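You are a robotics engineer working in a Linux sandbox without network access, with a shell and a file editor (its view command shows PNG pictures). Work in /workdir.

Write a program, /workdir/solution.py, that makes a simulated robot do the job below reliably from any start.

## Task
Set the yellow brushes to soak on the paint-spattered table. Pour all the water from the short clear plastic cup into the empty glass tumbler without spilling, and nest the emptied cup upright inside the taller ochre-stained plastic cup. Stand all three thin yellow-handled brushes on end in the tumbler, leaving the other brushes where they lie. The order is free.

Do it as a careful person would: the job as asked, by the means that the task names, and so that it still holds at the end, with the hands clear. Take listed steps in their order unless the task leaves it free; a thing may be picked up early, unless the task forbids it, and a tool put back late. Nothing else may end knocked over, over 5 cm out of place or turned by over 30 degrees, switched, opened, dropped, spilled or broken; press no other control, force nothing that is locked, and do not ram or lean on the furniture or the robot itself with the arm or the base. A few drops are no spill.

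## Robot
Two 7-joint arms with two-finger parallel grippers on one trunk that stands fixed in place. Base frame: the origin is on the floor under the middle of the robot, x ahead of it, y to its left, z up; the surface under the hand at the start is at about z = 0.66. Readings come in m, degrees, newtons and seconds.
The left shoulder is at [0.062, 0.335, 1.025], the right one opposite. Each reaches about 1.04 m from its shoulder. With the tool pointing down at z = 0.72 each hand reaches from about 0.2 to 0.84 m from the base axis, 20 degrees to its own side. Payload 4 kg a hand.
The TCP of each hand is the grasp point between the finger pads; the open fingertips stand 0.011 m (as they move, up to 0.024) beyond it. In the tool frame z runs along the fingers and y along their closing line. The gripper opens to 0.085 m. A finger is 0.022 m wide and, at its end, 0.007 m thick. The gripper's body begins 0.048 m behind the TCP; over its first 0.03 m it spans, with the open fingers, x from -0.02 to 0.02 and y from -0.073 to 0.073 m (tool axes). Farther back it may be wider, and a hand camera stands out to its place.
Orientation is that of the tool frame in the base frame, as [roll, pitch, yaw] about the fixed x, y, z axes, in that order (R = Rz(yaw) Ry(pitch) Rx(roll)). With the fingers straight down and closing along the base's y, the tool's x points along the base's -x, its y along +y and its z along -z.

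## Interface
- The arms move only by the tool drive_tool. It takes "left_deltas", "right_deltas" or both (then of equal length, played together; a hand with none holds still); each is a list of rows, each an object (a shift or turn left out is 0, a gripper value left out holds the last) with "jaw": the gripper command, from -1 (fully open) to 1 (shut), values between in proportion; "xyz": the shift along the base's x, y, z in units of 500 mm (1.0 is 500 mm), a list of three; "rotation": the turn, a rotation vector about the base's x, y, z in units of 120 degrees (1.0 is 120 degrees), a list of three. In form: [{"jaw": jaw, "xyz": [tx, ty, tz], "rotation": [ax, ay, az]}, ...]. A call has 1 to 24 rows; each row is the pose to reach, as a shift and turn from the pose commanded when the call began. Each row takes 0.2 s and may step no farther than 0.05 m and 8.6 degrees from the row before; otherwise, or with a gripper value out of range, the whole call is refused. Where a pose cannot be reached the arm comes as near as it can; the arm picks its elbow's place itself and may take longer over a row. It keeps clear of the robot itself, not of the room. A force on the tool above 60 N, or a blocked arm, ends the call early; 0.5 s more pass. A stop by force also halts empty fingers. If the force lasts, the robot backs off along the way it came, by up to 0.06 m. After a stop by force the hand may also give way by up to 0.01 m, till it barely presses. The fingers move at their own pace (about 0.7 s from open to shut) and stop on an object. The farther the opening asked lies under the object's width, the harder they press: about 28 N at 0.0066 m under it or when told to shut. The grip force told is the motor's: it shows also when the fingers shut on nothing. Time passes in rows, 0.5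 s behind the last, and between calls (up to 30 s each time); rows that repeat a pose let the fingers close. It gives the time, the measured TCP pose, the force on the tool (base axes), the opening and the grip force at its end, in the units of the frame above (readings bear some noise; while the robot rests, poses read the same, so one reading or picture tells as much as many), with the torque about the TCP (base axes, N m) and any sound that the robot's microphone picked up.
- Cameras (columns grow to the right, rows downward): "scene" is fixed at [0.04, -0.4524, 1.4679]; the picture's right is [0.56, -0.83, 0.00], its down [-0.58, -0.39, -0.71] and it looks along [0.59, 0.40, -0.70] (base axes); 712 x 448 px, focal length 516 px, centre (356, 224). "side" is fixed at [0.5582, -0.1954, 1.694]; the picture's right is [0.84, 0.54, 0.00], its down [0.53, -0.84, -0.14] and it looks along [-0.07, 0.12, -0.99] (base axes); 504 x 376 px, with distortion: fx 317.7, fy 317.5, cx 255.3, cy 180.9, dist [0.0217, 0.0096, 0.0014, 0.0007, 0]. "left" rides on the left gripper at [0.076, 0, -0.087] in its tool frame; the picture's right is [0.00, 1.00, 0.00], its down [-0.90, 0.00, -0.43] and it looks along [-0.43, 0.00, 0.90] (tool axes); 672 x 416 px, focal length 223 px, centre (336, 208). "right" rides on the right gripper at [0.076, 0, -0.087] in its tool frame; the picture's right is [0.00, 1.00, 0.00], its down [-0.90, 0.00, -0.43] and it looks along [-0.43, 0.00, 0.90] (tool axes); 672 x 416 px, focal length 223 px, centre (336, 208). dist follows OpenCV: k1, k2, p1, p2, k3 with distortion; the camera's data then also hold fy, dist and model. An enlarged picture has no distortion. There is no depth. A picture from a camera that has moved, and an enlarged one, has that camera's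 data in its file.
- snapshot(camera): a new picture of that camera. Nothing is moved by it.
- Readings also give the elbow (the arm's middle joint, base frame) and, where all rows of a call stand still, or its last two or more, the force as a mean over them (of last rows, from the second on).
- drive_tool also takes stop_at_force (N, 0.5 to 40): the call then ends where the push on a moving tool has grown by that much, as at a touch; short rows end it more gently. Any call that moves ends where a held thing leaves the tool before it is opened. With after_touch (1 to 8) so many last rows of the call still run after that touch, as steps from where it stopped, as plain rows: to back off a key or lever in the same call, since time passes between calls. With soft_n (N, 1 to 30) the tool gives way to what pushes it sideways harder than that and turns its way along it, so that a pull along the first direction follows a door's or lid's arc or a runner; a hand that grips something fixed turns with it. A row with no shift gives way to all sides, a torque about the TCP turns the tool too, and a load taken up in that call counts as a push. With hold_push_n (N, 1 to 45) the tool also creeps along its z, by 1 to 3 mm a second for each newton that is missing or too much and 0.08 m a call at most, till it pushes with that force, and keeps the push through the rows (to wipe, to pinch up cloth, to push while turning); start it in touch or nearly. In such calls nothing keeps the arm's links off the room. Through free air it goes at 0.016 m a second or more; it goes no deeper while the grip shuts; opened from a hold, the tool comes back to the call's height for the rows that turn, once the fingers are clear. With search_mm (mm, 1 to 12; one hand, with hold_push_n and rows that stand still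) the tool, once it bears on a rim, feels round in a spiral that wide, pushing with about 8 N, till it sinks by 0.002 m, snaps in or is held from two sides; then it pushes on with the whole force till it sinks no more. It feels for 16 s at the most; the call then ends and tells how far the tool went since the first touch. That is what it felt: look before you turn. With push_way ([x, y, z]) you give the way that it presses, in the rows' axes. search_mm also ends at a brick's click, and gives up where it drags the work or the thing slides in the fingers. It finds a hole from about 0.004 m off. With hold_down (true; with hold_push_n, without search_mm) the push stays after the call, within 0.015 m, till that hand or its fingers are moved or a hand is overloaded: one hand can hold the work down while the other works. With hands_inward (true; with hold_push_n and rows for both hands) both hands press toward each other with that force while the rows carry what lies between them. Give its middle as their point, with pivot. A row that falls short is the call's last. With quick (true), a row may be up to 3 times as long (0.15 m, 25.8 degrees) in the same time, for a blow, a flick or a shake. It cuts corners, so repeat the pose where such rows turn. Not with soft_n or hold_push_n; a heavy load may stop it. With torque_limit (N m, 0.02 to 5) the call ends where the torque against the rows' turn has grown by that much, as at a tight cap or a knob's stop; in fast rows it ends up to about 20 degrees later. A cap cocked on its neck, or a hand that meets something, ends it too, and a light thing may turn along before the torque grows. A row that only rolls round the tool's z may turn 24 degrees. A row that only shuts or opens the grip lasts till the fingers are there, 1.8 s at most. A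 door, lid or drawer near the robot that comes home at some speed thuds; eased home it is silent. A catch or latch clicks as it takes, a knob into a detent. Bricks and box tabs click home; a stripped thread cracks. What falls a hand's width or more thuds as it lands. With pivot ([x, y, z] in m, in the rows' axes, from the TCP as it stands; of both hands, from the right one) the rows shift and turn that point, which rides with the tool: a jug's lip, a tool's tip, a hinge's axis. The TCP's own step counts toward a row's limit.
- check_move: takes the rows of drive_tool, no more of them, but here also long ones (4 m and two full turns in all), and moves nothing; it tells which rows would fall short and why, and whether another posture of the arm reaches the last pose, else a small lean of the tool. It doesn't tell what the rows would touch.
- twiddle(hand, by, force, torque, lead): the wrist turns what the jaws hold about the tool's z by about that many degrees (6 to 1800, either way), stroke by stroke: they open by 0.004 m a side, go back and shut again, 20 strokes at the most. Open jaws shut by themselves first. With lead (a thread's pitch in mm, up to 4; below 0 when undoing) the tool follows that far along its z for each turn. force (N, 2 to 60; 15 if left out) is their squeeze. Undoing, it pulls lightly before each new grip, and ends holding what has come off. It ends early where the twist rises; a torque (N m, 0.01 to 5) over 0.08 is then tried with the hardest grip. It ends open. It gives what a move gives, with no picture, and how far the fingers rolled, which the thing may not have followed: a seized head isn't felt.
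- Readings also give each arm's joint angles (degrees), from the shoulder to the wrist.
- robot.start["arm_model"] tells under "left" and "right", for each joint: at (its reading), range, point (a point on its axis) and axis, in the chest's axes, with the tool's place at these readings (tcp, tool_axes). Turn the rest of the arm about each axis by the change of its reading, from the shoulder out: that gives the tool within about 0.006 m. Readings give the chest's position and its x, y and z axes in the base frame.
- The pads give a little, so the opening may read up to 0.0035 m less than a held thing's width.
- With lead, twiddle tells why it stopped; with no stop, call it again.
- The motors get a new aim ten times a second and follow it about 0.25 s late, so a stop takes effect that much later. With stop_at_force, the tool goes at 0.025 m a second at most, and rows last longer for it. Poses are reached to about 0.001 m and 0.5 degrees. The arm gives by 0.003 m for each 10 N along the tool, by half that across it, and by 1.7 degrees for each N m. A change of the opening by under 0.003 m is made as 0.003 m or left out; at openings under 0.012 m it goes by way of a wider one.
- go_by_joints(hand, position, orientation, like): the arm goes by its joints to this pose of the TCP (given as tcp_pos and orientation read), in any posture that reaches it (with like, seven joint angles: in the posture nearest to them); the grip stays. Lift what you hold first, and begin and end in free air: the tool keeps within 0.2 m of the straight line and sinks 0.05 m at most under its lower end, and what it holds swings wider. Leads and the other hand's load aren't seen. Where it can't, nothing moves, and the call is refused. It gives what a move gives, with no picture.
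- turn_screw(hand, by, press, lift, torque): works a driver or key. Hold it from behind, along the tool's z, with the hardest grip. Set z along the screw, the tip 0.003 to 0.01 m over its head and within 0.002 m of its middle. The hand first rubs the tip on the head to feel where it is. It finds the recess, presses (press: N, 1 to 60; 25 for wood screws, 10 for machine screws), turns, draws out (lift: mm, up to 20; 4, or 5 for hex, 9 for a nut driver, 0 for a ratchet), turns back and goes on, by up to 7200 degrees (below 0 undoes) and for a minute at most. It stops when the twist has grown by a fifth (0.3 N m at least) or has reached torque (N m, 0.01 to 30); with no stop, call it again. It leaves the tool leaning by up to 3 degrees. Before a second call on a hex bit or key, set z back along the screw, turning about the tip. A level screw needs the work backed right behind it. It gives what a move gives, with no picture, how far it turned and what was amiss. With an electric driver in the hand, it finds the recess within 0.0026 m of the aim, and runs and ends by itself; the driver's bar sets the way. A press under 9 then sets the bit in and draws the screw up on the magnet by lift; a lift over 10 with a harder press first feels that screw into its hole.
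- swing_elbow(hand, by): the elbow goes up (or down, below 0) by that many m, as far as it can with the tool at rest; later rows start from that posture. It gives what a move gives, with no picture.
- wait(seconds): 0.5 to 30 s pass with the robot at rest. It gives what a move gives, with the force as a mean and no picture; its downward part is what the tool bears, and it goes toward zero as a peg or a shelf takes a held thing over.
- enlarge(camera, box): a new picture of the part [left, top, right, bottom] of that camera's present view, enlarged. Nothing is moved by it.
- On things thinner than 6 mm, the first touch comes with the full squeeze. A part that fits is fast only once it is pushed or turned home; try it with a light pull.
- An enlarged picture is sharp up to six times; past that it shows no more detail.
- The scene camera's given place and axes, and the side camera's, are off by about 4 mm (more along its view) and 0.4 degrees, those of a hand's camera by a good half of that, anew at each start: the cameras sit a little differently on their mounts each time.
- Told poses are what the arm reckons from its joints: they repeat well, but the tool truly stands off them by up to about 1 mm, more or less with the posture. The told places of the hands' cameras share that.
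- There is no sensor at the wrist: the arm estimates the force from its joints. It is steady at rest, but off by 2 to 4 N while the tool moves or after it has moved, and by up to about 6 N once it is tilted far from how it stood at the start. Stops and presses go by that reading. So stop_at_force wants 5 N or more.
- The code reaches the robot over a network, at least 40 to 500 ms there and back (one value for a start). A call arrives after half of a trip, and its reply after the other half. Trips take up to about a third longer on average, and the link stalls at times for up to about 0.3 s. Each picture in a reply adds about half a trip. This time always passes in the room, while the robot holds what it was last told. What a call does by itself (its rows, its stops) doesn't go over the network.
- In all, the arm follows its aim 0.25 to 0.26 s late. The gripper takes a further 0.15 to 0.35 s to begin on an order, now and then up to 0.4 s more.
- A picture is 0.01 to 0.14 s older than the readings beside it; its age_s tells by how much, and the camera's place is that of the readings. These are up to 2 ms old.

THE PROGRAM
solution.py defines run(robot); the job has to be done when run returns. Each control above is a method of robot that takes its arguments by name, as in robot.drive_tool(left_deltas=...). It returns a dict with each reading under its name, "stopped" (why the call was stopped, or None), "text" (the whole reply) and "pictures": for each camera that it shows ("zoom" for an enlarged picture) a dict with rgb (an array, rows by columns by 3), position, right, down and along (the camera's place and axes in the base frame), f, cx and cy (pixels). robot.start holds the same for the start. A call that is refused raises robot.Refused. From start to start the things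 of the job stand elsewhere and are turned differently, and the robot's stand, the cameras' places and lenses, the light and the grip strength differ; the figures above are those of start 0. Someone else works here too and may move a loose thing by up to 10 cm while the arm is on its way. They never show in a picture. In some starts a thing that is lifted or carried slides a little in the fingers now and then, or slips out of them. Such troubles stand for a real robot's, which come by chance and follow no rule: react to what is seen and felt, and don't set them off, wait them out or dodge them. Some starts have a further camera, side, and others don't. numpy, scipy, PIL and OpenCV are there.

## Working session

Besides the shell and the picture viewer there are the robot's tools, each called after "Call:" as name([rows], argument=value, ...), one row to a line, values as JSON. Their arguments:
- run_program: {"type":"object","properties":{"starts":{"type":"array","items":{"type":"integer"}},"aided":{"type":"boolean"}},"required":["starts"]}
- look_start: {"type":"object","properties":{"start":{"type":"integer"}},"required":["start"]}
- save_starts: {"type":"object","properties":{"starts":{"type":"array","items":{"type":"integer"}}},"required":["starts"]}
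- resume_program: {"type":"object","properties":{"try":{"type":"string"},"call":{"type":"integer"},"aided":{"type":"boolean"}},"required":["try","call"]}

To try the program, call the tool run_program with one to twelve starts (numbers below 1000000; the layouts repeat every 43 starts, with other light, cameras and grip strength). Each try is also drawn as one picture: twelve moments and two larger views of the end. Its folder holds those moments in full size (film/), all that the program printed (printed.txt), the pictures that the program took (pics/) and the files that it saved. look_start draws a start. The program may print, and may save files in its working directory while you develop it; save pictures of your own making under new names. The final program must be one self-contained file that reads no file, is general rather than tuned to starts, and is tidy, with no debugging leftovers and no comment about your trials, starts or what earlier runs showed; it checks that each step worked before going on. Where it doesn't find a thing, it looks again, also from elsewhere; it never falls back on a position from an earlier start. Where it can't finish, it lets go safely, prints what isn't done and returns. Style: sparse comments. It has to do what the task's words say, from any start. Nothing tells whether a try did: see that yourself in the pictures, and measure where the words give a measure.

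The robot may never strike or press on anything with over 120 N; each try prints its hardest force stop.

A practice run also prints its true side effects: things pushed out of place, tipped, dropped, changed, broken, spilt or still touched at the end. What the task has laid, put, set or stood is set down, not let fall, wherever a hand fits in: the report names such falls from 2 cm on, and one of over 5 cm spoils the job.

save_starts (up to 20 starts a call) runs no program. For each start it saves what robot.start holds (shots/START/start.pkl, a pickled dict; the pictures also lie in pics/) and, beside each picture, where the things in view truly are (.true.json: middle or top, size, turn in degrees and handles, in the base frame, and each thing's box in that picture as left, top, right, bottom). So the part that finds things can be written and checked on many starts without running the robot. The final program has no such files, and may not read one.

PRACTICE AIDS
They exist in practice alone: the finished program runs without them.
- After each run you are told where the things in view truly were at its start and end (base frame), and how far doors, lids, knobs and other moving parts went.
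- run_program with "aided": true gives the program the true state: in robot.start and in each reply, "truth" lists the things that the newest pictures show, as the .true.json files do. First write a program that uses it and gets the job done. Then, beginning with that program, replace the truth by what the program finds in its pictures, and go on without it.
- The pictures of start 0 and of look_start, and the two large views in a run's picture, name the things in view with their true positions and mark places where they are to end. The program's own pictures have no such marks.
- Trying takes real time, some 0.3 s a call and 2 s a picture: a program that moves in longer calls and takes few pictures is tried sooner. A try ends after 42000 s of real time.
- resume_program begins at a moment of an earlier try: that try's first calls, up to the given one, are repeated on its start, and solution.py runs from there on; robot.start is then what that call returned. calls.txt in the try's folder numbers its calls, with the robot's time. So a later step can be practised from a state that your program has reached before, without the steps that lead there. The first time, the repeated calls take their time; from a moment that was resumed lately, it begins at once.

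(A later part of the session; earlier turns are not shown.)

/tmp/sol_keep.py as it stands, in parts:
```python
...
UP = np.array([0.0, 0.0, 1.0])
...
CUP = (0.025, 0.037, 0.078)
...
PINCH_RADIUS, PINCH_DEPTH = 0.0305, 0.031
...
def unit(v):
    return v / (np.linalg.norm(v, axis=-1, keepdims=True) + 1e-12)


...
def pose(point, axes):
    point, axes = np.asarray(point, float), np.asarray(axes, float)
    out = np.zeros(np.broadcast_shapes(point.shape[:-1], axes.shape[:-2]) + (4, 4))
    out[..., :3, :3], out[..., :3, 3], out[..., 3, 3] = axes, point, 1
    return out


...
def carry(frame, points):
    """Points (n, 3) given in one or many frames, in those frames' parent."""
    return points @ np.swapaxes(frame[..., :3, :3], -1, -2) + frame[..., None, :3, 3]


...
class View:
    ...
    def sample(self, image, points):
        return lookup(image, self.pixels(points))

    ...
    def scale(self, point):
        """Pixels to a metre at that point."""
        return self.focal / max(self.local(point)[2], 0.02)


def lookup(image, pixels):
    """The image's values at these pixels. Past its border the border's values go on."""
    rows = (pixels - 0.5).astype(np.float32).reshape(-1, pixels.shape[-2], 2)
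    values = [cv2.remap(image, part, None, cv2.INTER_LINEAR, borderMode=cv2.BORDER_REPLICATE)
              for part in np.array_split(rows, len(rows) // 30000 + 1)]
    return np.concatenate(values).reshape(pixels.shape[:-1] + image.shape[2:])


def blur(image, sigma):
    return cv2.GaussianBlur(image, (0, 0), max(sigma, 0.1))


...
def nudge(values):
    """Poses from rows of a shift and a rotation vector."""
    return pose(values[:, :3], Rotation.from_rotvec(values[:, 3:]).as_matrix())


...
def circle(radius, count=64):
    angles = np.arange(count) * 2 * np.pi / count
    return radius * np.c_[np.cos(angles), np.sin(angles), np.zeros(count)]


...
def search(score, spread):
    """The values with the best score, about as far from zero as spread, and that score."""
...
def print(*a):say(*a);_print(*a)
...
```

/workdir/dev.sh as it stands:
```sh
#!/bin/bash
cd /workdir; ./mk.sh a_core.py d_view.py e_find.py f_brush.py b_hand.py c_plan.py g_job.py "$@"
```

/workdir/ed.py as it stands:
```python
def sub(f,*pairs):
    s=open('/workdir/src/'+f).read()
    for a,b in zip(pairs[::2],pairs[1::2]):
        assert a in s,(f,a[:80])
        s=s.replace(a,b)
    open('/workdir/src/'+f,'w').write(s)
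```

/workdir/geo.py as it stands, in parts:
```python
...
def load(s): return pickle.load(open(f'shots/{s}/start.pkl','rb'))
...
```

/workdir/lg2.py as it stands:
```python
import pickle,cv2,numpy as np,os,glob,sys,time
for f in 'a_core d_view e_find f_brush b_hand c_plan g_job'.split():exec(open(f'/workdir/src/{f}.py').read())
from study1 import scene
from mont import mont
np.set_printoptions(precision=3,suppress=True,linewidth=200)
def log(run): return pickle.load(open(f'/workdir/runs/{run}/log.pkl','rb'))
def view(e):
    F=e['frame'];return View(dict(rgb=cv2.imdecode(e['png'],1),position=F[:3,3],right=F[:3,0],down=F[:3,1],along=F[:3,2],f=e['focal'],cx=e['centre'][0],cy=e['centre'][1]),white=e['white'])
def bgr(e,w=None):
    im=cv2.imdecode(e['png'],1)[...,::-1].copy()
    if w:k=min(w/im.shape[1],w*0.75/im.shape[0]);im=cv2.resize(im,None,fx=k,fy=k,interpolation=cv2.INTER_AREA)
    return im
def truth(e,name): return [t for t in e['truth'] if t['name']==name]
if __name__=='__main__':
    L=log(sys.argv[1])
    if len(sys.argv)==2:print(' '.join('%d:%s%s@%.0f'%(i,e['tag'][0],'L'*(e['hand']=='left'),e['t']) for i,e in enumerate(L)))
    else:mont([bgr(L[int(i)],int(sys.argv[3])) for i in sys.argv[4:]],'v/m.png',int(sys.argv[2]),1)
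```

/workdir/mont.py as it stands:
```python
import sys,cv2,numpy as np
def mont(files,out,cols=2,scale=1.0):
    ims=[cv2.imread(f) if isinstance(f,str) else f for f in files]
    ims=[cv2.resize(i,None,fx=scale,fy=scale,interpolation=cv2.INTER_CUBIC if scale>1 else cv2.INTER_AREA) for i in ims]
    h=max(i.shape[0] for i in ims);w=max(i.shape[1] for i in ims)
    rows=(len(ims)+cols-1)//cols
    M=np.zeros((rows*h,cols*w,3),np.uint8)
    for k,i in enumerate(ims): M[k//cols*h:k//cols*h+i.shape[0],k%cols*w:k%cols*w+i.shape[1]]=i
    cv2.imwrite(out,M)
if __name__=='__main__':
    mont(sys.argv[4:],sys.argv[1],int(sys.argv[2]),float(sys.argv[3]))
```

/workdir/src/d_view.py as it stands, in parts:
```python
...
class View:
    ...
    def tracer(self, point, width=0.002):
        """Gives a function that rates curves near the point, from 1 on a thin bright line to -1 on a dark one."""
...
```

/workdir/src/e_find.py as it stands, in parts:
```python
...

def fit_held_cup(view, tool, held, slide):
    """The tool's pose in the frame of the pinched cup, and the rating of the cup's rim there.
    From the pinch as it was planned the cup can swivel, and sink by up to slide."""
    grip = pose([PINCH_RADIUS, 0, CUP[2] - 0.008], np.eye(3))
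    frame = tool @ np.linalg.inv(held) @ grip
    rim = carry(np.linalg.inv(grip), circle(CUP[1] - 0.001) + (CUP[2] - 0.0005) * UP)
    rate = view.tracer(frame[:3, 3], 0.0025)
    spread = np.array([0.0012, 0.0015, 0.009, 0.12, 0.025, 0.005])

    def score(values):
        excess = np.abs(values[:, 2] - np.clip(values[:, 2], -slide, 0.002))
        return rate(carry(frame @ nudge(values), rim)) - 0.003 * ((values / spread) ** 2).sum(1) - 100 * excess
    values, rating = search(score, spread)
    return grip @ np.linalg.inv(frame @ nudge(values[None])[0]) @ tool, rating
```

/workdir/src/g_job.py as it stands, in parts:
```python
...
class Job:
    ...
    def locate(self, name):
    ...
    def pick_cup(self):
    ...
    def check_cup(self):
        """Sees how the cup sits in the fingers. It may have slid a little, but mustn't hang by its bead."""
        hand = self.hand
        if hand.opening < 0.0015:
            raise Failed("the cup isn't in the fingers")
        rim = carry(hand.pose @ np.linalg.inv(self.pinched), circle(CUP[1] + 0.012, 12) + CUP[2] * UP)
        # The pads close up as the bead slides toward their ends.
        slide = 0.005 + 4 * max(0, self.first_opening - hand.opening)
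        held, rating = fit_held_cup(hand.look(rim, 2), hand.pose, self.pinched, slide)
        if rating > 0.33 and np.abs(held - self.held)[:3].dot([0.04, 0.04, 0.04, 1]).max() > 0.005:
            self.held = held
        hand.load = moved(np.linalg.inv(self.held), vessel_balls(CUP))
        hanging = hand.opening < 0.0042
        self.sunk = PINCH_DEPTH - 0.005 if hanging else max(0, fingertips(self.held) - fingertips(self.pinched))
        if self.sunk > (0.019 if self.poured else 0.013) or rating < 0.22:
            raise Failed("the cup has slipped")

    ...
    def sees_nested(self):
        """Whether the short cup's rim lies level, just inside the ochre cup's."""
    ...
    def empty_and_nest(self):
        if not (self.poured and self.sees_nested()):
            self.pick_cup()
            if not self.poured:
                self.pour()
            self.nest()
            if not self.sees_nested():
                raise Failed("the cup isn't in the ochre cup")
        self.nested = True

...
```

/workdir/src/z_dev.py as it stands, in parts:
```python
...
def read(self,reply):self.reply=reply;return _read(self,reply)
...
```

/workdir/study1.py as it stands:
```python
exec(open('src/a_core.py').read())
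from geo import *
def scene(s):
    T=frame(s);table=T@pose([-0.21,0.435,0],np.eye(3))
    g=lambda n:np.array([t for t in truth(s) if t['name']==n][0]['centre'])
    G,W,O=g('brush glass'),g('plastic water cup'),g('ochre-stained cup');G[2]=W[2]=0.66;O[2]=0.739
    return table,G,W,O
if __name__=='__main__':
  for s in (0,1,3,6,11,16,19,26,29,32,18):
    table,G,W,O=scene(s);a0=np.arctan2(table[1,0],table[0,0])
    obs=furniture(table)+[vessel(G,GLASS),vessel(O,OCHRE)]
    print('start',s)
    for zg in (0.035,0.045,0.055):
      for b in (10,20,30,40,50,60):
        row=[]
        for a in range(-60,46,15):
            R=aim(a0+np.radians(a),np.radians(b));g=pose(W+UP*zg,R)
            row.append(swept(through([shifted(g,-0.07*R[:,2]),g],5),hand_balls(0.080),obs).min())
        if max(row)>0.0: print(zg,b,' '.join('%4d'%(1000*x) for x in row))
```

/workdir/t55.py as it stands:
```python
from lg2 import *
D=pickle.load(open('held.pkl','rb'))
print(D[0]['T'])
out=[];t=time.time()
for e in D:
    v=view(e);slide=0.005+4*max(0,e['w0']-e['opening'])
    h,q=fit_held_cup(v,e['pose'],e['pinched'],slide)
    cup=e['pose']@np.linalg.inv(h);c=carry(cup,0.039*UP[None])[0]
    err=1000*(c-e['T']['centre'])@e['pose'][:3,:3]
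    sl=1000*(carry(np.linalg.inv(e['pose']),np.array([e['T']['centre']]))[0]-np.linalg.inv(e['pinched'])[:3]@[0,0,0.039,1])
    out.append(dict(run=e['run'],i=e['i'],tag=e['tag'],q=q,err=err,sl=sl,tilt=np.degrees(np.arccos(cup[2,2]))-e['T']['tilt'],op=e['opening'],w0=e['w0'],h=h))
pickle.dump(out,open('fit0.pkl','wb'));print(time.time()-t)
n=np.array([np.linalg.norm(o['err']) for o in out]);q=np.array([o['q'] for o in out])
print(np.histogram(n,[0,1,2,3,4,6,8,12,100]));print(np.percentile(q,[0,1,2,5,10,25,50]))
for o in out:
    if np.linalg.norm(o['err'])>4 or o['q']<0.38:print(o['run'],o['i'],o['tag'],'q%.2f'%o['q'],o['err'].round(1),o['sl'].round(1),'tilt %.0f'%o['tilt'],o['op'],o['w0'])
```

```bash
cd /workdir && cat > t57.py <<'EOF'
from lg2 import *
D=pickle.load(open('held_s.pkl','rb'))
grip = pose([PINCH_RADIUS, 0, CUP[2] - 0.008], np.eye(3))
rim = carry(np.linalg.inv(grip), circle(CUP[1] - 0.001) + (CUP[2] - 0.0005) * UP)
c0=np.array([[-PINCH_RADIUS,0,0.039-0.07]])
spread = np.array([0.0012, 0.0015, 0.009, 0.12, 0.025, 0.005])
def ridge(v,point,width):
    sigma = max(0.8, 0.45 * width * v.scale(point))
    smooth = blur(v.grey, sigma)
    xx, xy, yy = (cv2.Sobel(smooth, -1, *order) * sigma ** 2 / 4 for order in ((2, 0), (1, 1), (0, 2)))
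    ridges = np.dstack([xx - yy, 2 * xy, xx + yy])
    ridges /= np.linalg.norm(ridges, axis=2, keepdims=True) + 0.03
    ridges[[0, -1]] = ridges[:, [0, -1]] = 0
    def rate(curves):
        pixels = v.pixels(curves).astype(np.float32)
        x, y = np.moveaxis(unit(np.roll(pixels, 1, -2) - np.roll(pixels, -1, -2)), -1, 0)
        a, b, c = np.moveaxis(lookup(ridges, pixels), -1, 0)
        return (0.7 * (a * (x * x - y * y) + b * 2 * x * y) - 0.3 * c)
    return rate
def make(e,v,mode):
    frame = e['pose'] @ np.linalg.inv(e['pinched']) @ grip
    slide=0.005+4*max(0,e['w0']-e['opening'])
    rate=ridge(v,frame[:3,3],0.0025)
    sm=blur(v.rgb.min(2),1.0)
    lean=np.sign(e['pinched'][1,3])
    ang=np.degrees(np.arange(64)*2*np.pi/64)
    def look(values):
        P=carry(frame @ nudge(values), rim);r=rate(P)
        if 'abs' in mode:
            g=v.sample(sm,P);r=np.where(g>mode['abs'],np.maximum(r,-mode.get('k',0.7)*r),r)
        if 'vis' in mode:
            a=(ang*lean*mode.get('sg',1))%360
            m=(a>=mode['vis'][0])|(a<=mode['vis'][1])
            return r[:,m].mean(1)*mode.get('sc',0.7)
        return r.mean(1)
    def score(values):
        excess = np.abs(values[:, 2] - np.clip(values[:, 2], -slide, 0.002))
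        return look(values) - 0.003 * ((values / spread) ** 2).sum(1) - 100 * excess
    def err(values):
        return np.linalg.norm(carry(frame@nudge(values),c0)[:,0]-e['T']['centre'],axis=1)
    return score,err,frame,rate
def test(mode,D=D):
    M=[]
    for e in D:
        v=view(e);score,err,_,_=make(e,v,mode)
        x,q=search(score,spread);e1=err(x[None])[0]
        xn,qn=(x,q) if e1<0.007 else search(lambda z:score(z)-(err(z)>0.007),spread)
        xf,qf=search(lambda z:score(z)-(err(z)<0.011),spread)
        M.append([qn-qf,e1*1000,qn,qf])
    M=np.array(M);print(mode,'margin',np.sort(M[:,0])[:10].round(2),np.percentile(M[:,0],[10,50]).round(2),'err',np.percentile(M[:,1],[50,90,99,100]).round(1),'q',np.percentile(M[:,2],[0,5,50]).round(2),'far',np.percentile(M[:,3],[50,95,100]).round(2),flush=True)
    print('   ',[(D[i]['run'],D[i]['i']) for i in np.argsort(M[:,0])[:5]])
    return M
if __name__=='__main__':
    # per-angle response at best fit
    A={1:[],-1:[]}
    for e in D[::3]:
        v=view(e);score,err,frame,rate=make(e,v,{});x,q=search(score,spread)
        if err(x[None])[0]<0.005:A[np.sign(e['pinched'][1,3])].append(rate(carry(frame@nudge(x[None]),rim))[0])
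    for k in A:
        print(k,len(A[k]));print(np.c_[np.arange(64)*360/64,np.mean(A[k],0),np.percentile(A[k],10,axis=0)].T.round(1)[:,::2])
    test({});test({'abs':80})
EOF
timeout 570 python t57.py
```

```text
1 9
[[  0.   11.2  22.5  33.8  45.   56.2  67.5  78.8  90.  101.2 112.5 123.8 135.  146.2 157.5 168.8 180.  191.2 202.5 213.8 225.  236.2 247.5 258.8 270.  281.2 292.5 303.8 315.  326.2 337.5 348.8]
 [  0.7   0.5   0.5   0.6   0.7   0.7   0.6   0.6   0.6   0.6   0.6   0.6   0.6   0.6   0.6   0.6   0.6   0.5   0.6   0.6   0.5   0.4  -0.    0.2  -0.2  -0.    0.    0.1   0.2   0.1   0.4   0.4]
 [  0.6   0.4   0.2   0.5   0.7   0.6   0.6   0.6   0.5   0.5   0.5   0.4   0.5   0.6   0.5   0.5   0.4   0.2   0.4   0.6   0.1  -0.1  -0.6  -0.6  -0.4  -0.1  -0.2  -0.1   0.1  -0.2   0.2   0.3]]
-1 98
[[  0.   11.2  22.5  33.8  45.   56.2  67.5  78.8  90.  101.2 112.5 123.8 135.  146.2 157.5 168.8 180.  191.2 202.5 213.8 225.  236.2 247.5 258.8 270.  281.2 292.5 303.8 315.  326.2 337.5 348.8]
 [  0.5   0.5   0.5   0.3   0.2   0.1   0.1  -0.   -0.1   0.    0.1   0.2   0.5   0.5   0.5   0.5   0.5   0.6   0.6   0.5   0.6   0.6   0.6   0.6   0.6   0.6   0.6   0.7   0.6   0.7   0.6   0.5]
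 [  0.3   0.3   0.2  -0.1  -0.1  -0.1  -0.1  -0.2  -0.3  -0.6  -0.5  -0.2   0.1   0.2   0.3   0.3   0.4   0.4   0.4   0.4   0.3   0.5   0.5   0.5   0.5   0.6   0.5   0.6   0.6   0.6   0.6   0.4]]
{} margin [0.01 0.02 0.03 0.03 0.04 0.04 0.04 0.05 0.05 0.05] [0.11 0.2 ] err [ 2.3  4.   6.7 18. ] q [0.32 0.35 0.4 ] far [0.21 0.32 0.36]
    [('039_start149', 32), ('039_start149', 33), ('039_start140', 32), ('035_start47', 32), ('035_start63', 32)]
{'abs': 80} margin [-0.03 -0.02 -0.01 -0.01 -0.    0.    0.    0.01  0.01  0.02] [0.07 0.15] err [ 2.2  3.9 11.8 17.9] q [0.33 0.36 0.41] far [0.26 0.35 0.39]
    [('039_start149', 32), ('039_start140', 32), ('039_start149', 33), ('039_start140', 33), ('026_start48', 29)]
```

```bash
cd /workdir && cat > t58.py <<'EOF'
from t57 import *
test({'vis':(325,232),'sc':0.75})
test({'vis':(325,232),'sc':0.75,'abs':110,'k':0.5})
test({'vis':(330,215),'sc':0.75})
EOF
timeout 570 python t58.py
```

```text
{'vis': (325, 232), 'sc': 0.75} margin [0.01 0.06 0.06 0.09 0.1  0.11 0.12 0.12 0.12 0.12] [0.16 0.22] err [2.1 3.8 5.1 6. ] q [0.22 0.35 0.41] far [0.18 0.26 0.32]
    [('039_start149', 32), ('039_start149', 33), ('037_start97', 26), ('037_start97', 23), ('020_start28', 36)]
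{'vis': (325, 232), 'sc': 0.75, 'abs': 110, 'k': 0.5} margin [0.05 0.05 0.07 0.09 0.1  0.1  0.1  0.1  0.1  0.1 ] [0.14 0.2 ] err [2.1 3.7 4.9 6.1] q [0.28 0.36 0.41] far [0.2  0.28 0.33]
    [('039_start149', 32), ('037_start97', 26), ('039_start149', 33), ('026_start48', 29), ('037_start97', 23)]
{'vis': (330, 215), 'sc': 0.75} margin [0.08 0.09 0.09 0.09 0.1  0.1  0.1  0.1  0.11 0.11] [0.14 0.22] err [ 2.2  3.7  5.4 20.5] q [0.31 0.37 0.42] far [0.19 0.28 0.32]
    [('039_start143', 33), ('025_start30', 29), ('026_start48', 29), ('039_start149', 33), ('026_start48', 28)]
```

```bash
cd /workdir && cat > t59.py <<'EOF'
import t57
from t57 import *
A=pickle.load(open('held.pkl','rb'))
first={}
mode={'vis':(330,225),'sc':0.75}
wide=np.array([0.002,0.004,0.005,0.2,0.04,0.01])
def fit(e,x0):
    v=view(e);_,err,frame,rate=make(e,v,mode);lean=np.sign(e['pinched'][1,3]);a=(np.arange(64)*360/64*lean)%360;m=(a>=330)|(a<=225)
    s=lambda z:rate(carry(frame@nudge(z+x0),rim))[:,m].mean(1)-0.002*((z/wide)**2).sum(1)-(err(z+x0)>0.006)
    x,q=search(s,wide*0.6);return x+x0,q,1000*err((x+x0)[None])[0]
for e in A:
    if e['seq']==1:base=e
    if e['w0']-e['opening']>0.0014 and e['tag']=='nest' and e['seq']>1:
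        k=(e['run'],base['i'])
        if k not in first:first[k]=fit(base,np.zeros(6))[0]
        lean=np.sign(e['pinched'][1,3])
        x,q,er=fit(e,first[k]+[0,0,0,-lean*0.2,0,0]);d=x-first[k]
        print(e['run'],e['i'],int(lean),'drop %.1f'%(1000*(e['w0']-e['opening'])),(1000*d[:3]).round(1),np.degrees(d[3:]).round(1),'q%.2f e%.1f'%(q,er))
EOF
timeout 570 python t59.py
```

```text
020_start28 36 1 drop 1.7 [-0.7  0.1 -2.2] [-4.1  0.6  0.2] q0.50 e4.4
020_start28 39 1 drop 1.7 [-0.7 -1.9 -1.7] [-8.2  0.2 -0.1] q0.59 e1.9
020_start28 40 1 drop 1.7 [-0.4 -1.9 -2.5] [-8.6  0.8  0.2] q0.64 e1.5
021_start13 24 -1 drop 1.8 [-0.4  1.2 -1.3] [10.3 -0.4  0.1] q0.65 e3.4
021_start13 25 -1 drop 1.8 [-0.5  0.5 -0.6] [10.5 -0.  -0.1] q0.62 e4.0
021_start13 28 -1 drop 1.8 [-0.3 -0.4 -1.4] [ 9.4  0.3 -0.3] q0.61 e5.9
021_start13 29 -1 drop 1.8 [-0.3  0.2 -0.9] [ 9.8  0.6 -0.2] q0.62 e5.3
022_start15 24 -1 drop 1.7 [-0.1  1.2 -0.8] [ 6.7 -0.1 -0.1] q0.65 e1.8
022_start15 25 -1 drop 1.7 [-0.7  5.4 -2.3] [ 6.3 -2.2  0.3] q0.52 e3.8
022_start15 28 -1 drop 1.7 [-0.5 -1.9 -0.5] [ 7.1  0.1 -0.4] q0.51 e3.8
022_start15 29 -1 drop 1.7 [ 0.1  3.5 -1.4] [ 5.9 -2.2  0.1] q0.57 e2.8
022_start17 25 -1 drop 1.5 [-0.1  0.2 -1. ] [5.2 0.  0.1] q0.64 e1.9
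022_start17 28 -1 drop 1.5 [ 0.2 -1.2 -0.5] [4.4 0.3 0. ] q0.62 e1.9
022_start17 29 -1 drop 1.5 [ 0.2 -1.5 -0.6] [ 4.4  0.6 -0.1] q0.61 e2.7
023_start15 25 -1 drop 1.7 [0.  0.2 0.2] [ 5.   0.5 -0. ] q0.53 e2.3
023_start15 28 -1 drop 1.7 [-0.7 -1.8  0.3] [ 4.2  0.8 -0.2] q0.53 e3.1
023_start15 29 -1 drop 1.9 [-0.7 -1.7 -0.2] [11.3  0.8 -0.1] q0.57 e4.0
025_start30 25 -1 drop 2.3 [-1.5  0.7 -1. ] [16.  -1.4  0.2] q0.62 e2.6
025_start30 28 -1 drop 2.3 [-1.9  0.3 -1.8] [15.8 -0.8  0.3] q0.56 e1.8
025_start30 29 -1 drop 2.3 [-3.2  1.3 -5.3] [12.2  2.3  0. ] q0.57 e4.2
026_start48 24 -1 drop 1.7 [-0.9  1.2 -0.4] [ 9.6 -0.6  0.1] q0.62 e2.4
026_start48 25 -1 drop 1.7 [-0.8  1.1 -1.1] [ 9.7  0.1 -0. ] q0.58 e3.2
026_start48 28 -1 drop 1.7 [-0.9 -0.3 -0.7] [8.9 0.4 0.2] q0.54 e2.2
026_start48 29 -1 drop 1.7 [-0.9 -0.4 -0.4] [9.  0.5 0.1] q0.53 e2.0
026_start50 28 -1 drop 1.6 [-1.3  0.1 -1.8] [ 9.2 -0.4  0.1] q0.60 e1.7
026_start50 29 -1 drop 1.6 [-1.7  0.  -1.3] [ 9.1 -0.2  0.1] q0.56 e2.1
029_start55 29 -1 drop 1.5 [-0.8 -0.8 -0.4] [10.9  0.3  0.1] q0.59 e3.2
029_start55 32 -1 drop 1.5 [-0.9 -1.7 -0.3] [10.6 -0.1  0.1] q0.54 e3.5
029_start55 33 -1 drop 1.5 [-1.  -0.9 -1.2] [10.8  0.4  0.2] q0.58 e2.1
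035_start47 29 -1 drop 1.9 [-1.3 -2.  -1. ] [12.   0.5  0.2] q0.51 e5.0
035_start47 32 -1 drop 1.9 [-1.6  0.2 -1. ] [13.4 -0.  -0.1] q0.52 e2.7
035_start47 33 -1 drop 1.9 [-1.7  1.  -0.9] [14.1 -0.   0.3] q0.54 e2.1
035_start56 28 -1 drop 1.6 [-0.2  0.8 -1.4] [ 6.  -0.2 -0.1] q0.65 e0.6
035_start56 29 -1 drop 1.6 [ 0.1  1.  -1.1] [ 6.4 -0.2  0.1] q0.64 e1.6
035_start56 32 -1 drop 1.6 [ 0.1  0.1 -1. ] [6.1 0.2 0.1] q0.61 e2.3
035_start56 33 -1 drop 1.6 [-0.3 -0.4 -0.8] [6.  0.4 0.1] q0.61 e1.8
035_start60 28 -1 drop 1.6 [-1.   1.8 -1.3] [ 5.4 -0.1 -0.3] q0.65 e1.4
035_start60 29 -1 drop 1.6 [-0.5  0.7 -1.1] [ 7.6 -0.2  0.1] q0.64 e2.3
035_start60 32 -1 drop 1.6 [-0.9  0.3 -1.1] [ 7.2  0.1 -0.1] q0.62 e3.3
035_start60 33 -1 drop 1.6 [-0.8  0.1 -1.1] [ 7.3  0.3 -0. ] q0.62 e2.1
035_start63 29 -1 drop 1.5 [ 1.   3.2 -1. ] [ 5.3 -3.6  0.3] q0.55 e2.3
035_start63 32 -1 drop 1.5 [-0.7 -1.3 -0.1] [ 6.7 -0.4 -0.1] q0.54 e3.8
035_start63 33 -1 drop 1.5 [-0.6 -1.4 -0.5] [ 6.5  0.1 -0.1] q0.56 e3.2
037_start111 28 -1 drop 1.5 [-0.3  0.5 -1.4] [ 9.4 -0.6 -0.2] q0.64 e1.4
037_start111 29 -1 drop 2.2 [-1.   0.6 -1.9] [14.6 -0.8 -0.1] q0.62 e0.8
037_start111 32 -1 drop 2.2 [-1.4  0.4 -1.9] [14.5 -0.8  0.2] q0.57 e0.4
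037_start111 33 -1 drop 2.2 [-1.4  0.2 -1.9] [14.8 -0.9  0.2] q0.58 e0.8
037_start97 28 -1 drop 2.3 [-0.8  0.   0.1] [4.6 0.5 0. ] q0.65 e2.3
037_start97 29 -1 drop 2.3 [-0.8 -0.1 -0.4] [ 4.4  0.7 -0.1] q0.63 e2.4
037_start97 32 -1 drop 2.3 [-0.7 -1.3 -0.6] [ 3.8  1.2 -0.1] q0.62 e3.3
037_start97 33 -1 drop 2.3 [-0.9 -0.7 -0.7] [ 4.   1.2 -0. ] q0.62 e3.4
039_start140 29 -1 drop 1.8 [-0.8  1.8 -0.8] [12.2  0.  -0. ] q0.61 e1.9
039_start140 32 -1 drop 1.8 [-0.8  0.3 -0.7] [10.9  0.3  0.1] q0.55 e1.0
039_start140 33 -1 drop 1.8 [-0.7  0.1 -0.2] [11.1  0.4  0.1] q0.55 e0.3
039_start143 29 -1 drop 1.9 [-0.8  0.3 -2.2] [14.5 -0.7  0. ] q0.63 e0.6
039_start143 32 -1 drop 1.9 [-1.4  0.2 -2.6] [14.5 -0.7  0.2] q0.56 e0.4
039_start143 33 -1 drop 1.9 [-2.7  1.6 -6. ] [10.5  2.5  0. ] q0.55 e4.6
039_start149 29 -1 drop 1.4 [-0.6  1.1 -0.7] [10.1  0.7  0.3] q0.53 e3.3
039_start149 32 -1 drop 2.4 [-1.2  0.6 -1.3] [15.  -0.2  0.3] q0.50 e3.4
039_start149 33 -1 drop 2.4 [-1.7  1.6 -1.8] [15.7 -0.2  0. ] q0.53 e3.1
```

```bash
cd /workdir && cat > t60.py <<'EOF'
import t57
from t57 import *
def make(e,v,mode):
    frame = e['pose'] @ np.linalg.inv(e['pinched']) @ grip
    drop=max(0,e['w0']-e['opening']);slide=0.005+4*drop
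    rate=ridge(v,frame[:3,3],0.0025)
    lean=np.sign(e['pinched'][1,3])
    a=(np.arange(64)*360/64*lean)%360;m=(a>=mode['vis'][0])|(a<=mode['vis'][1])
    def T(values):
        z=values.copy();z[:,3]-=lean*mode.get('sw',0)*drop
        z[:,[0,2]]-=mode.get('cp',0)*np.abs(z[:,3:4]);return frame@nudge(z)
    def score(values):
        excess = np.abs(values[:, 2] - np.clip(values[:, 2], -slide, 0.002))
        return 0.75*rate(carry(T(values), rim))[:,m].mean(1) - mode.get('w',0.003) * ((values / spread) ** 2).sum(1) - 100 * excess
    def err(values):
        return np.linalg.norm(carry(T(values),c0)[:,0]-e['T']['centre'],axis=1)
    return score,err,frame,rate
t57.make=make
if __name__=='__main__':
    for m in eval(sys.argv[1]):test(m)
EOF
(timeout 570 python t60.py "[dict(vis=(330,225),cp=0.006),dict(vis=(330,225),cp=0.006,sw=80)]" > o1.txt &  timeout 570 python t60.py "[dict(vis=(330,225),cp=0.006,sw=80,w=0.006),dict(vis=(330,215),cp=0.006,sw=80)]" > o2.txt; wait); cat o1.txt o2.txt
```

```text
{'vis': (330, 225), 'cp': 0.006} margin [0.08 0.1  0.1  0.11 0.12 0.12 0.12 0.12 0.12 0.12] [0.16 0.22] err [2.1 3.4 4.9 5.7] q [0.31 0.36 0.42] far [0.2  0.27 0.33]
    [('037_start97', 26), ('039_start149', 33), ('026_start48', 29), ('022_start15', 25), ('023_start22', 20)]
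{'vis': (330, 225), 'cp': 0.006, 'sw': 80} margin [0.1  0.11 0.12 0.12 0.13 0.13 0.13 0.14 0.14 0.14] [0.16 0.22] err [2.  3.4 4.7 5.7] q [0.31 0.36 0.42] far [0.19 0.27 0.32]
    [('022_start15', 25), ('039_start143', 33), ('023_start22', 20), ('022_start15', 28), ('020_start32', 25)]
{'vis': (330, 225), 'cp': 0.006, 'sw': 80, 'w': 0.006} margin [0.11 0.12 0.13 0.14 0.14 0.14 0.15 0.15 0.15 0.16] [0.19 0.25] err [2.  3.2 4.3 5.7] q [0.29 0.36 0.42] far [0.16 0.23 0.28]
    [('023_start22', 20), ('022_start15', 25), ('020_start32', 25), ('026_start48', 29), ('039_start143', 33)]
{'vis': (330, 215), 'cp': 0.006, 'sw': 80} margin [0.09 0.09 0.1  0.11 0.11 0.11 0.13 0.13 0.13 0.13] [0.15 0.22] err [2.1 3.3 4.5 6. ] q [0.32 0.37 0.43] far [0.2  0.28 0.32]
    [('026_start48', 29), ('022_start15', 25), ('023_start22', 20), ('039_start143', 33), ('022_start15', 28)]
```

```bash
cd /workdir && cp -r src src_bak4 && python - <<'EOF'
from ed import sub
s=open('src/e_find.py').read()
i=s.index('def fit_held_cup')
s=s[:i]+'''def fit_held_cup(view, tool, held, closed):
    """The tool's pose in the frame of the pinched cup, and the rating of the cup's rim there. From the pinch as it
    was planned the cup can swivel or sink. Both take its bead toward the ends of the pads, which have closed by then."""
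    grip = pose([PINCH_RADIUS, 0, CUP[2] - 0.008], np.eye(3))
    frame, side = tool @ np.linalg.inv(held) @ grip, np.sign(held[1, 3])
    open_arc = np.roll(circle(CUP[1] - 0.001), 5, 0)[:46] * [1, side, 1]
    rim = carry(np.linalg.inv(grip), open_arc + (CUP[2] - 0.0005) * UP)
    rate = view.tracer(frame[:3, 3], 0.0025)
    spread = np.array([0.0012, 0.0015, 0.009, 0.12, 0.025, 0.005])

    def slid(values):
        values = values - [0, 0, 0, 80 * closed * side, 0, 0]
        return frame @ nudge(values - np.abs(values[:, 3:4]) * [0.006, 0, 0.006, 0, 0, 0])

    def score(values):
        excess = np.abs(values[:, 2] - np.clip(values[:, 2], -0.005 - 4 * closed, 0.002))
        return rate(carry(slid(values), rim)) - 0.008 * ((values / spread) ** 2).sum(1) - 100 * excess
    values, rating = search(score, spread)
    return grip @ np.linalg.inv(slid(values[None])[0]) @ tool, rating
'''
open('src/e_find.py','w').write(s)
sub('d_view.py','unit(np.roll(pixels, 1, -2) - np.roll(pixels, -1, -2))','unit(np.gradient(pixels, axis=-2))')
sub('g_job.py','''        # The pads close up as the bead slides toward their ends.
        slide = 0.005 + 4 * max(0, self.first_opening - hand.opening)
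        held, rating = fit_held_cup(hand.look(rim, 2), hand.pose, self.pinched, slide)
        if rating > 0.33 and''','''        closed = max(0, self.first_opening - hand.opening)
        held, rating = fit_held_cup(hand.look(rim, 2), hand.pose, self.pinched, closed)
        if rating > 0.38 and''',
'or rating < 0.22:','or rating < 0.27:',
'''        if not (self.poured and self.sees_nested()):
            self.pick_cup()''','''        if not (self.poured and self.sees_nested()):
            if self.poured:
                self.locate("ochre cup")
            self.pick_cup()''')
EOF
sed -i "s/v=view(e);slide=0.005+4\*max(0,e\['w0'\]-e\['opening'\])/v=view(e);slide=max(0,e['w0']-e['opening'])/; s/o\['q'\]<0.38/o['q']<0.44/; s/>4 or/>4.5 or/; s/fit0.pkl/fit1.pkl/" t55.py; grep -n fit_held src/z_dev.py sim.py mock.py; timeout 570 python t55.py
```

```text
src/z_dev.py:46:_wrap('fit_held_cup',lambda r,v,tool,h,s:'q%.2f w%.4f sunk %.1f err %s'%(r[1],ST['job'].hand.opening,1000*(fingertips(r[0])-fingertips(h)),_near(carry(tool@np.linalg.inv(r[0]),0.039*UP[None])[0],('plastic water cup',))))
{'name': 'plastic water cup', 'centre': [0.659, -0.164, 0.7], 'size': [0.074, 0.074, 0.078], 'yaw': -137.0, 'tilt': 1, 'foot_top_z': [0.66, 0.74]}
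182.5077576637268
(array([266, 727, 318,  64,   8,   0,   0,   0]), array([  0,   1,   2,   3,   4,   6,   8,  12, 100]))
[0.389 0.47  0.489 0.513 0.533 0.569 0.599]
020_start28 36 nest q0.47 [ 5.4  0.9 -2.3] [-6.  -2.4  6.2] tilt -2 0.0067 0.0084
021_start13 28 nest q0.60 [ 3.5  1.5 -3.4] [-6.8 -0.4  6.7] tilt 0 0.0069 0.0087
021_start32 27 nest q0.44 [ 0.5  0.3 -2.1] [-0.1  1.3  1.1] tilt 1 0.0089 0.0089
023_start22 20 pour q0.42 [-1.6 -0.6  1.8] [-0.1 -0.8 -0.5] tilt -1 0.0084 0.0084
029_start71 29 nest q0.39 [ 2.6 -1.2  0.4] [ 0.2  0.2 -0. ] tilt -1 0.0083 0.0083
029_start71 32 nest q0.42 [ 2.8 -2.4 -0.7] [-0.3  0.4  0.6] tilt -1 0.0083 0.0083
030_start107 67 check_cup q0.43 [ 0.1 -0.5 -0.9] [-0.1 -0.7  0.1] tilt 0 0.0082 0.0085
```

```bash
cd /workdir && cat > t61.py <<'EOF'
from lg2 import *
D=[e for e in pickle.load(open('held_s.pkl','rb')) if e['w0']-e['opening']<0.0004][::2]
grip = pose([PINCH_RADIUS, 0, CUP[2] - 0.008], np.eye(3))
for sink,sw,closed in ((0.006,0,0.0015),(0.012,0,0.003),(0.016,0,0.004),(0.006,-0.12,0.0005),(0.008,0.25,0.004)):
    E=[]
    for e in D:
        side=np.sign(e['pinched'][1,3])
        S=grip@nudge(np.array([[0,0,-sink,-sw*side,0,0]]))[0]@np.linalg.inv(grip)
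        p=S@e['pinched']
        h,q=fit_held_cup(view(e),e['pose'],p,closed)
        c=carry(e['pose']@np.linalg.inv(h),0.039*UP[None])[0];E.append([1000*np.linalg.norm(c-e['T']['centre']),q])
    E=np.array(E);print(sink,sw,len(E),'bad',(E[:,0]>6).sum(),np.percentile(E[:,0],[50,90,100]).round(1),np.percentile(E[:,1],[0,10,50]).round(2),'bad q',E[E[:,0]>6,1].round(2),flush=True)
EOF
timeout 570 python t61.py
```

```text
0.006 0 86 bad 0 [1.8 2.8 3.9] [0.37 0.49 0.55] bad q []
0.012 0 86 bad 1 [ 1.8  2.9 10.8] [0.32 0.43 0.51] bad q [0.37]
0.016 0 86 bad 5 [ 2.1  3.4 19.2] [0.23 0.39 0.47] bad q [0.39 0.28 0.23 0.33 0.32]
0.006 -0.12 86 bad 0 [1.9 2.9 4. ] [0.37 0.49 0.55] bad q []
0.008 0.25 86 bad 0 [1.8 3.  4. ] [0.38 0.51 0.57] bad q []
```

```bash
cd /workdir && python - <<'EOF'
from ed import sub
sub('e_find.py','spread = np.array([0.0012, 0.0015, 0.009, 0.12, 0.025, 0.005])','spread = np.array([0.0012, 0.0015, 0.006 + 2 * closed, 0.1 + 25 * closed, 0.025, 0.005])','80 * closed * side','60 * closed * side')
EOF
(timeout 570 python t61.py > o1.txt & timeout 570 python t55.py > o2.txt; wait); cat o1.txt o2.txt
```

```text
0.006 0 86 bad 0 [1.9 2.8 3.7] [0.37 0.49 0.55] bad q []
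0.012 0 86 bad 0 [1.8 2.8 3.8] [0.37 0.48 0.54] bad q []
0.016 0 86 bad 0 [1.9 3.  3.8] [0.36 0.47 0.53] bad q []
0.006 -0.12 86 bad 0 [1.9 2.9 3.7] [0.37 0.49 0.55] bad q []
0.008 0.25 86 bad 0 [1.9 2.9 3.9] [0.4  0.51 0.57] bad q []
{'name': 'plastic water cup', 'centre': [0.659, -0.164, 0.7], 'size': [0.074, 0.074, 0.078], 'yaw': -137.0, 'tilt': 1, 'foot_top_z': [0.66, 0.74]}
186.20404195785522
(array([267, 728, 315,  67,   6,   0,   0,   0]), array([  0,   1,   2,   3,   4,   6,   8,  12, 100]))
[0.393 0.472 0.493 0.514 0.534 0.57  0.599]
020_start28 36 nest q0.47 [ 5.4  0.4 -1.9] [-6.  -2.4  6.2] tilt -2 0.0067 0.0084
021_start13 28 nest q0.60 [ 3.6  1.4 -3.5] [-6.8 -0.4  6.7] tilt 0 0.0069 0.0087
021_start13 29 nest q0.61 [ 3.3  1.2 -3.3] [-7.1 -0.1  6.2] tilt 1 0.0069 0.0087
023_start22 20 pour q0.42 [-1.3 -0.7  1.4] [-0.1 -0.8 -0.5] tilt -1 0.0084 0.0084
029_start71 29 nest q0.39 [ 3.5 -1.4 -0.4] [ 0.2  0.2 -0. ] tilt -1 0.0083 0.0083
029_start71 32 nest q0.43 [ 2.6 -2.3 -0.7] [-0.3  0.4  0.6] tilt -1 0.0083 0.0083
```

```bash
cd /workdir && ./dev.sh z_dev.py && grep -n tracer src/*.py && cat sm.py && df -h . | tail -1
```

```text
src/d_view.py:34:    def tracer(self, point, width=0.002):
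src/e_find.py:12:    rate = view.tracer(near + size[2] * UP)
src/e_find.py:19:    rate = view.tracer(near + height * UP)
src/e_find.py:72:    rate = view.tracer(frame[:3, 3], 0.0025)
import sys,re,glob,collections,numpy as np
for d in sorted(glob.glob('runs/%s_*'%sys.argv[1]),key=lambda d:int(d.split('start')[1])):
    T=open(d+'/say.txt').read().replace('np.float32','').split('\n');q=collections.defaultdict(list);ex=[];mv=[]
    for i,l in enumerate(T):
        m=re.search(r'best_place (\w+)<(\w+) n(\d+) q([-\d.]+) err ([\d.]+)',l)
        if m:
            k=m[1][:4]+'<'+m[2][:5]
            if m[1]=='has_moved':
                if int(m[3])>100:
                    m0=re.search(r'q([-\d.]+)',T[i-1]);mv.append(float(m[4])-float(m0[1]));continue
            q[k].append((float(m[4]),float(m[5])))
        m=re.search(r'fit_held_cup .* q([-\d.]+) w([\d.]+) sunk ([-\d.]+) err ([\d.]+)',l)
        if m:q['held'].append((float(m[1]),float(m[4])));q['sunk'].append((float(m[2])*1000,float(m[3])))
        if re.search('Trying|Stopped|Not done|REFUSED|STOP|SHORT|DRIFT|Error|False',l):ex.append(l[:110])
    print(d[5:],' '.join('%s %.2f/%.0f'%(k,min(a for a,b in v),max([b for a,b in v if b<900]+[-1])) for k,v in q.items()),'mv %.2f'%max(mv+[0]),'cnt',re.findall(r'count_standing \S+ (\d+)',' '.join(T)))
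    for l in ex:print('     ',l)
/dev/vda        252G   16G   66G  19% /
```

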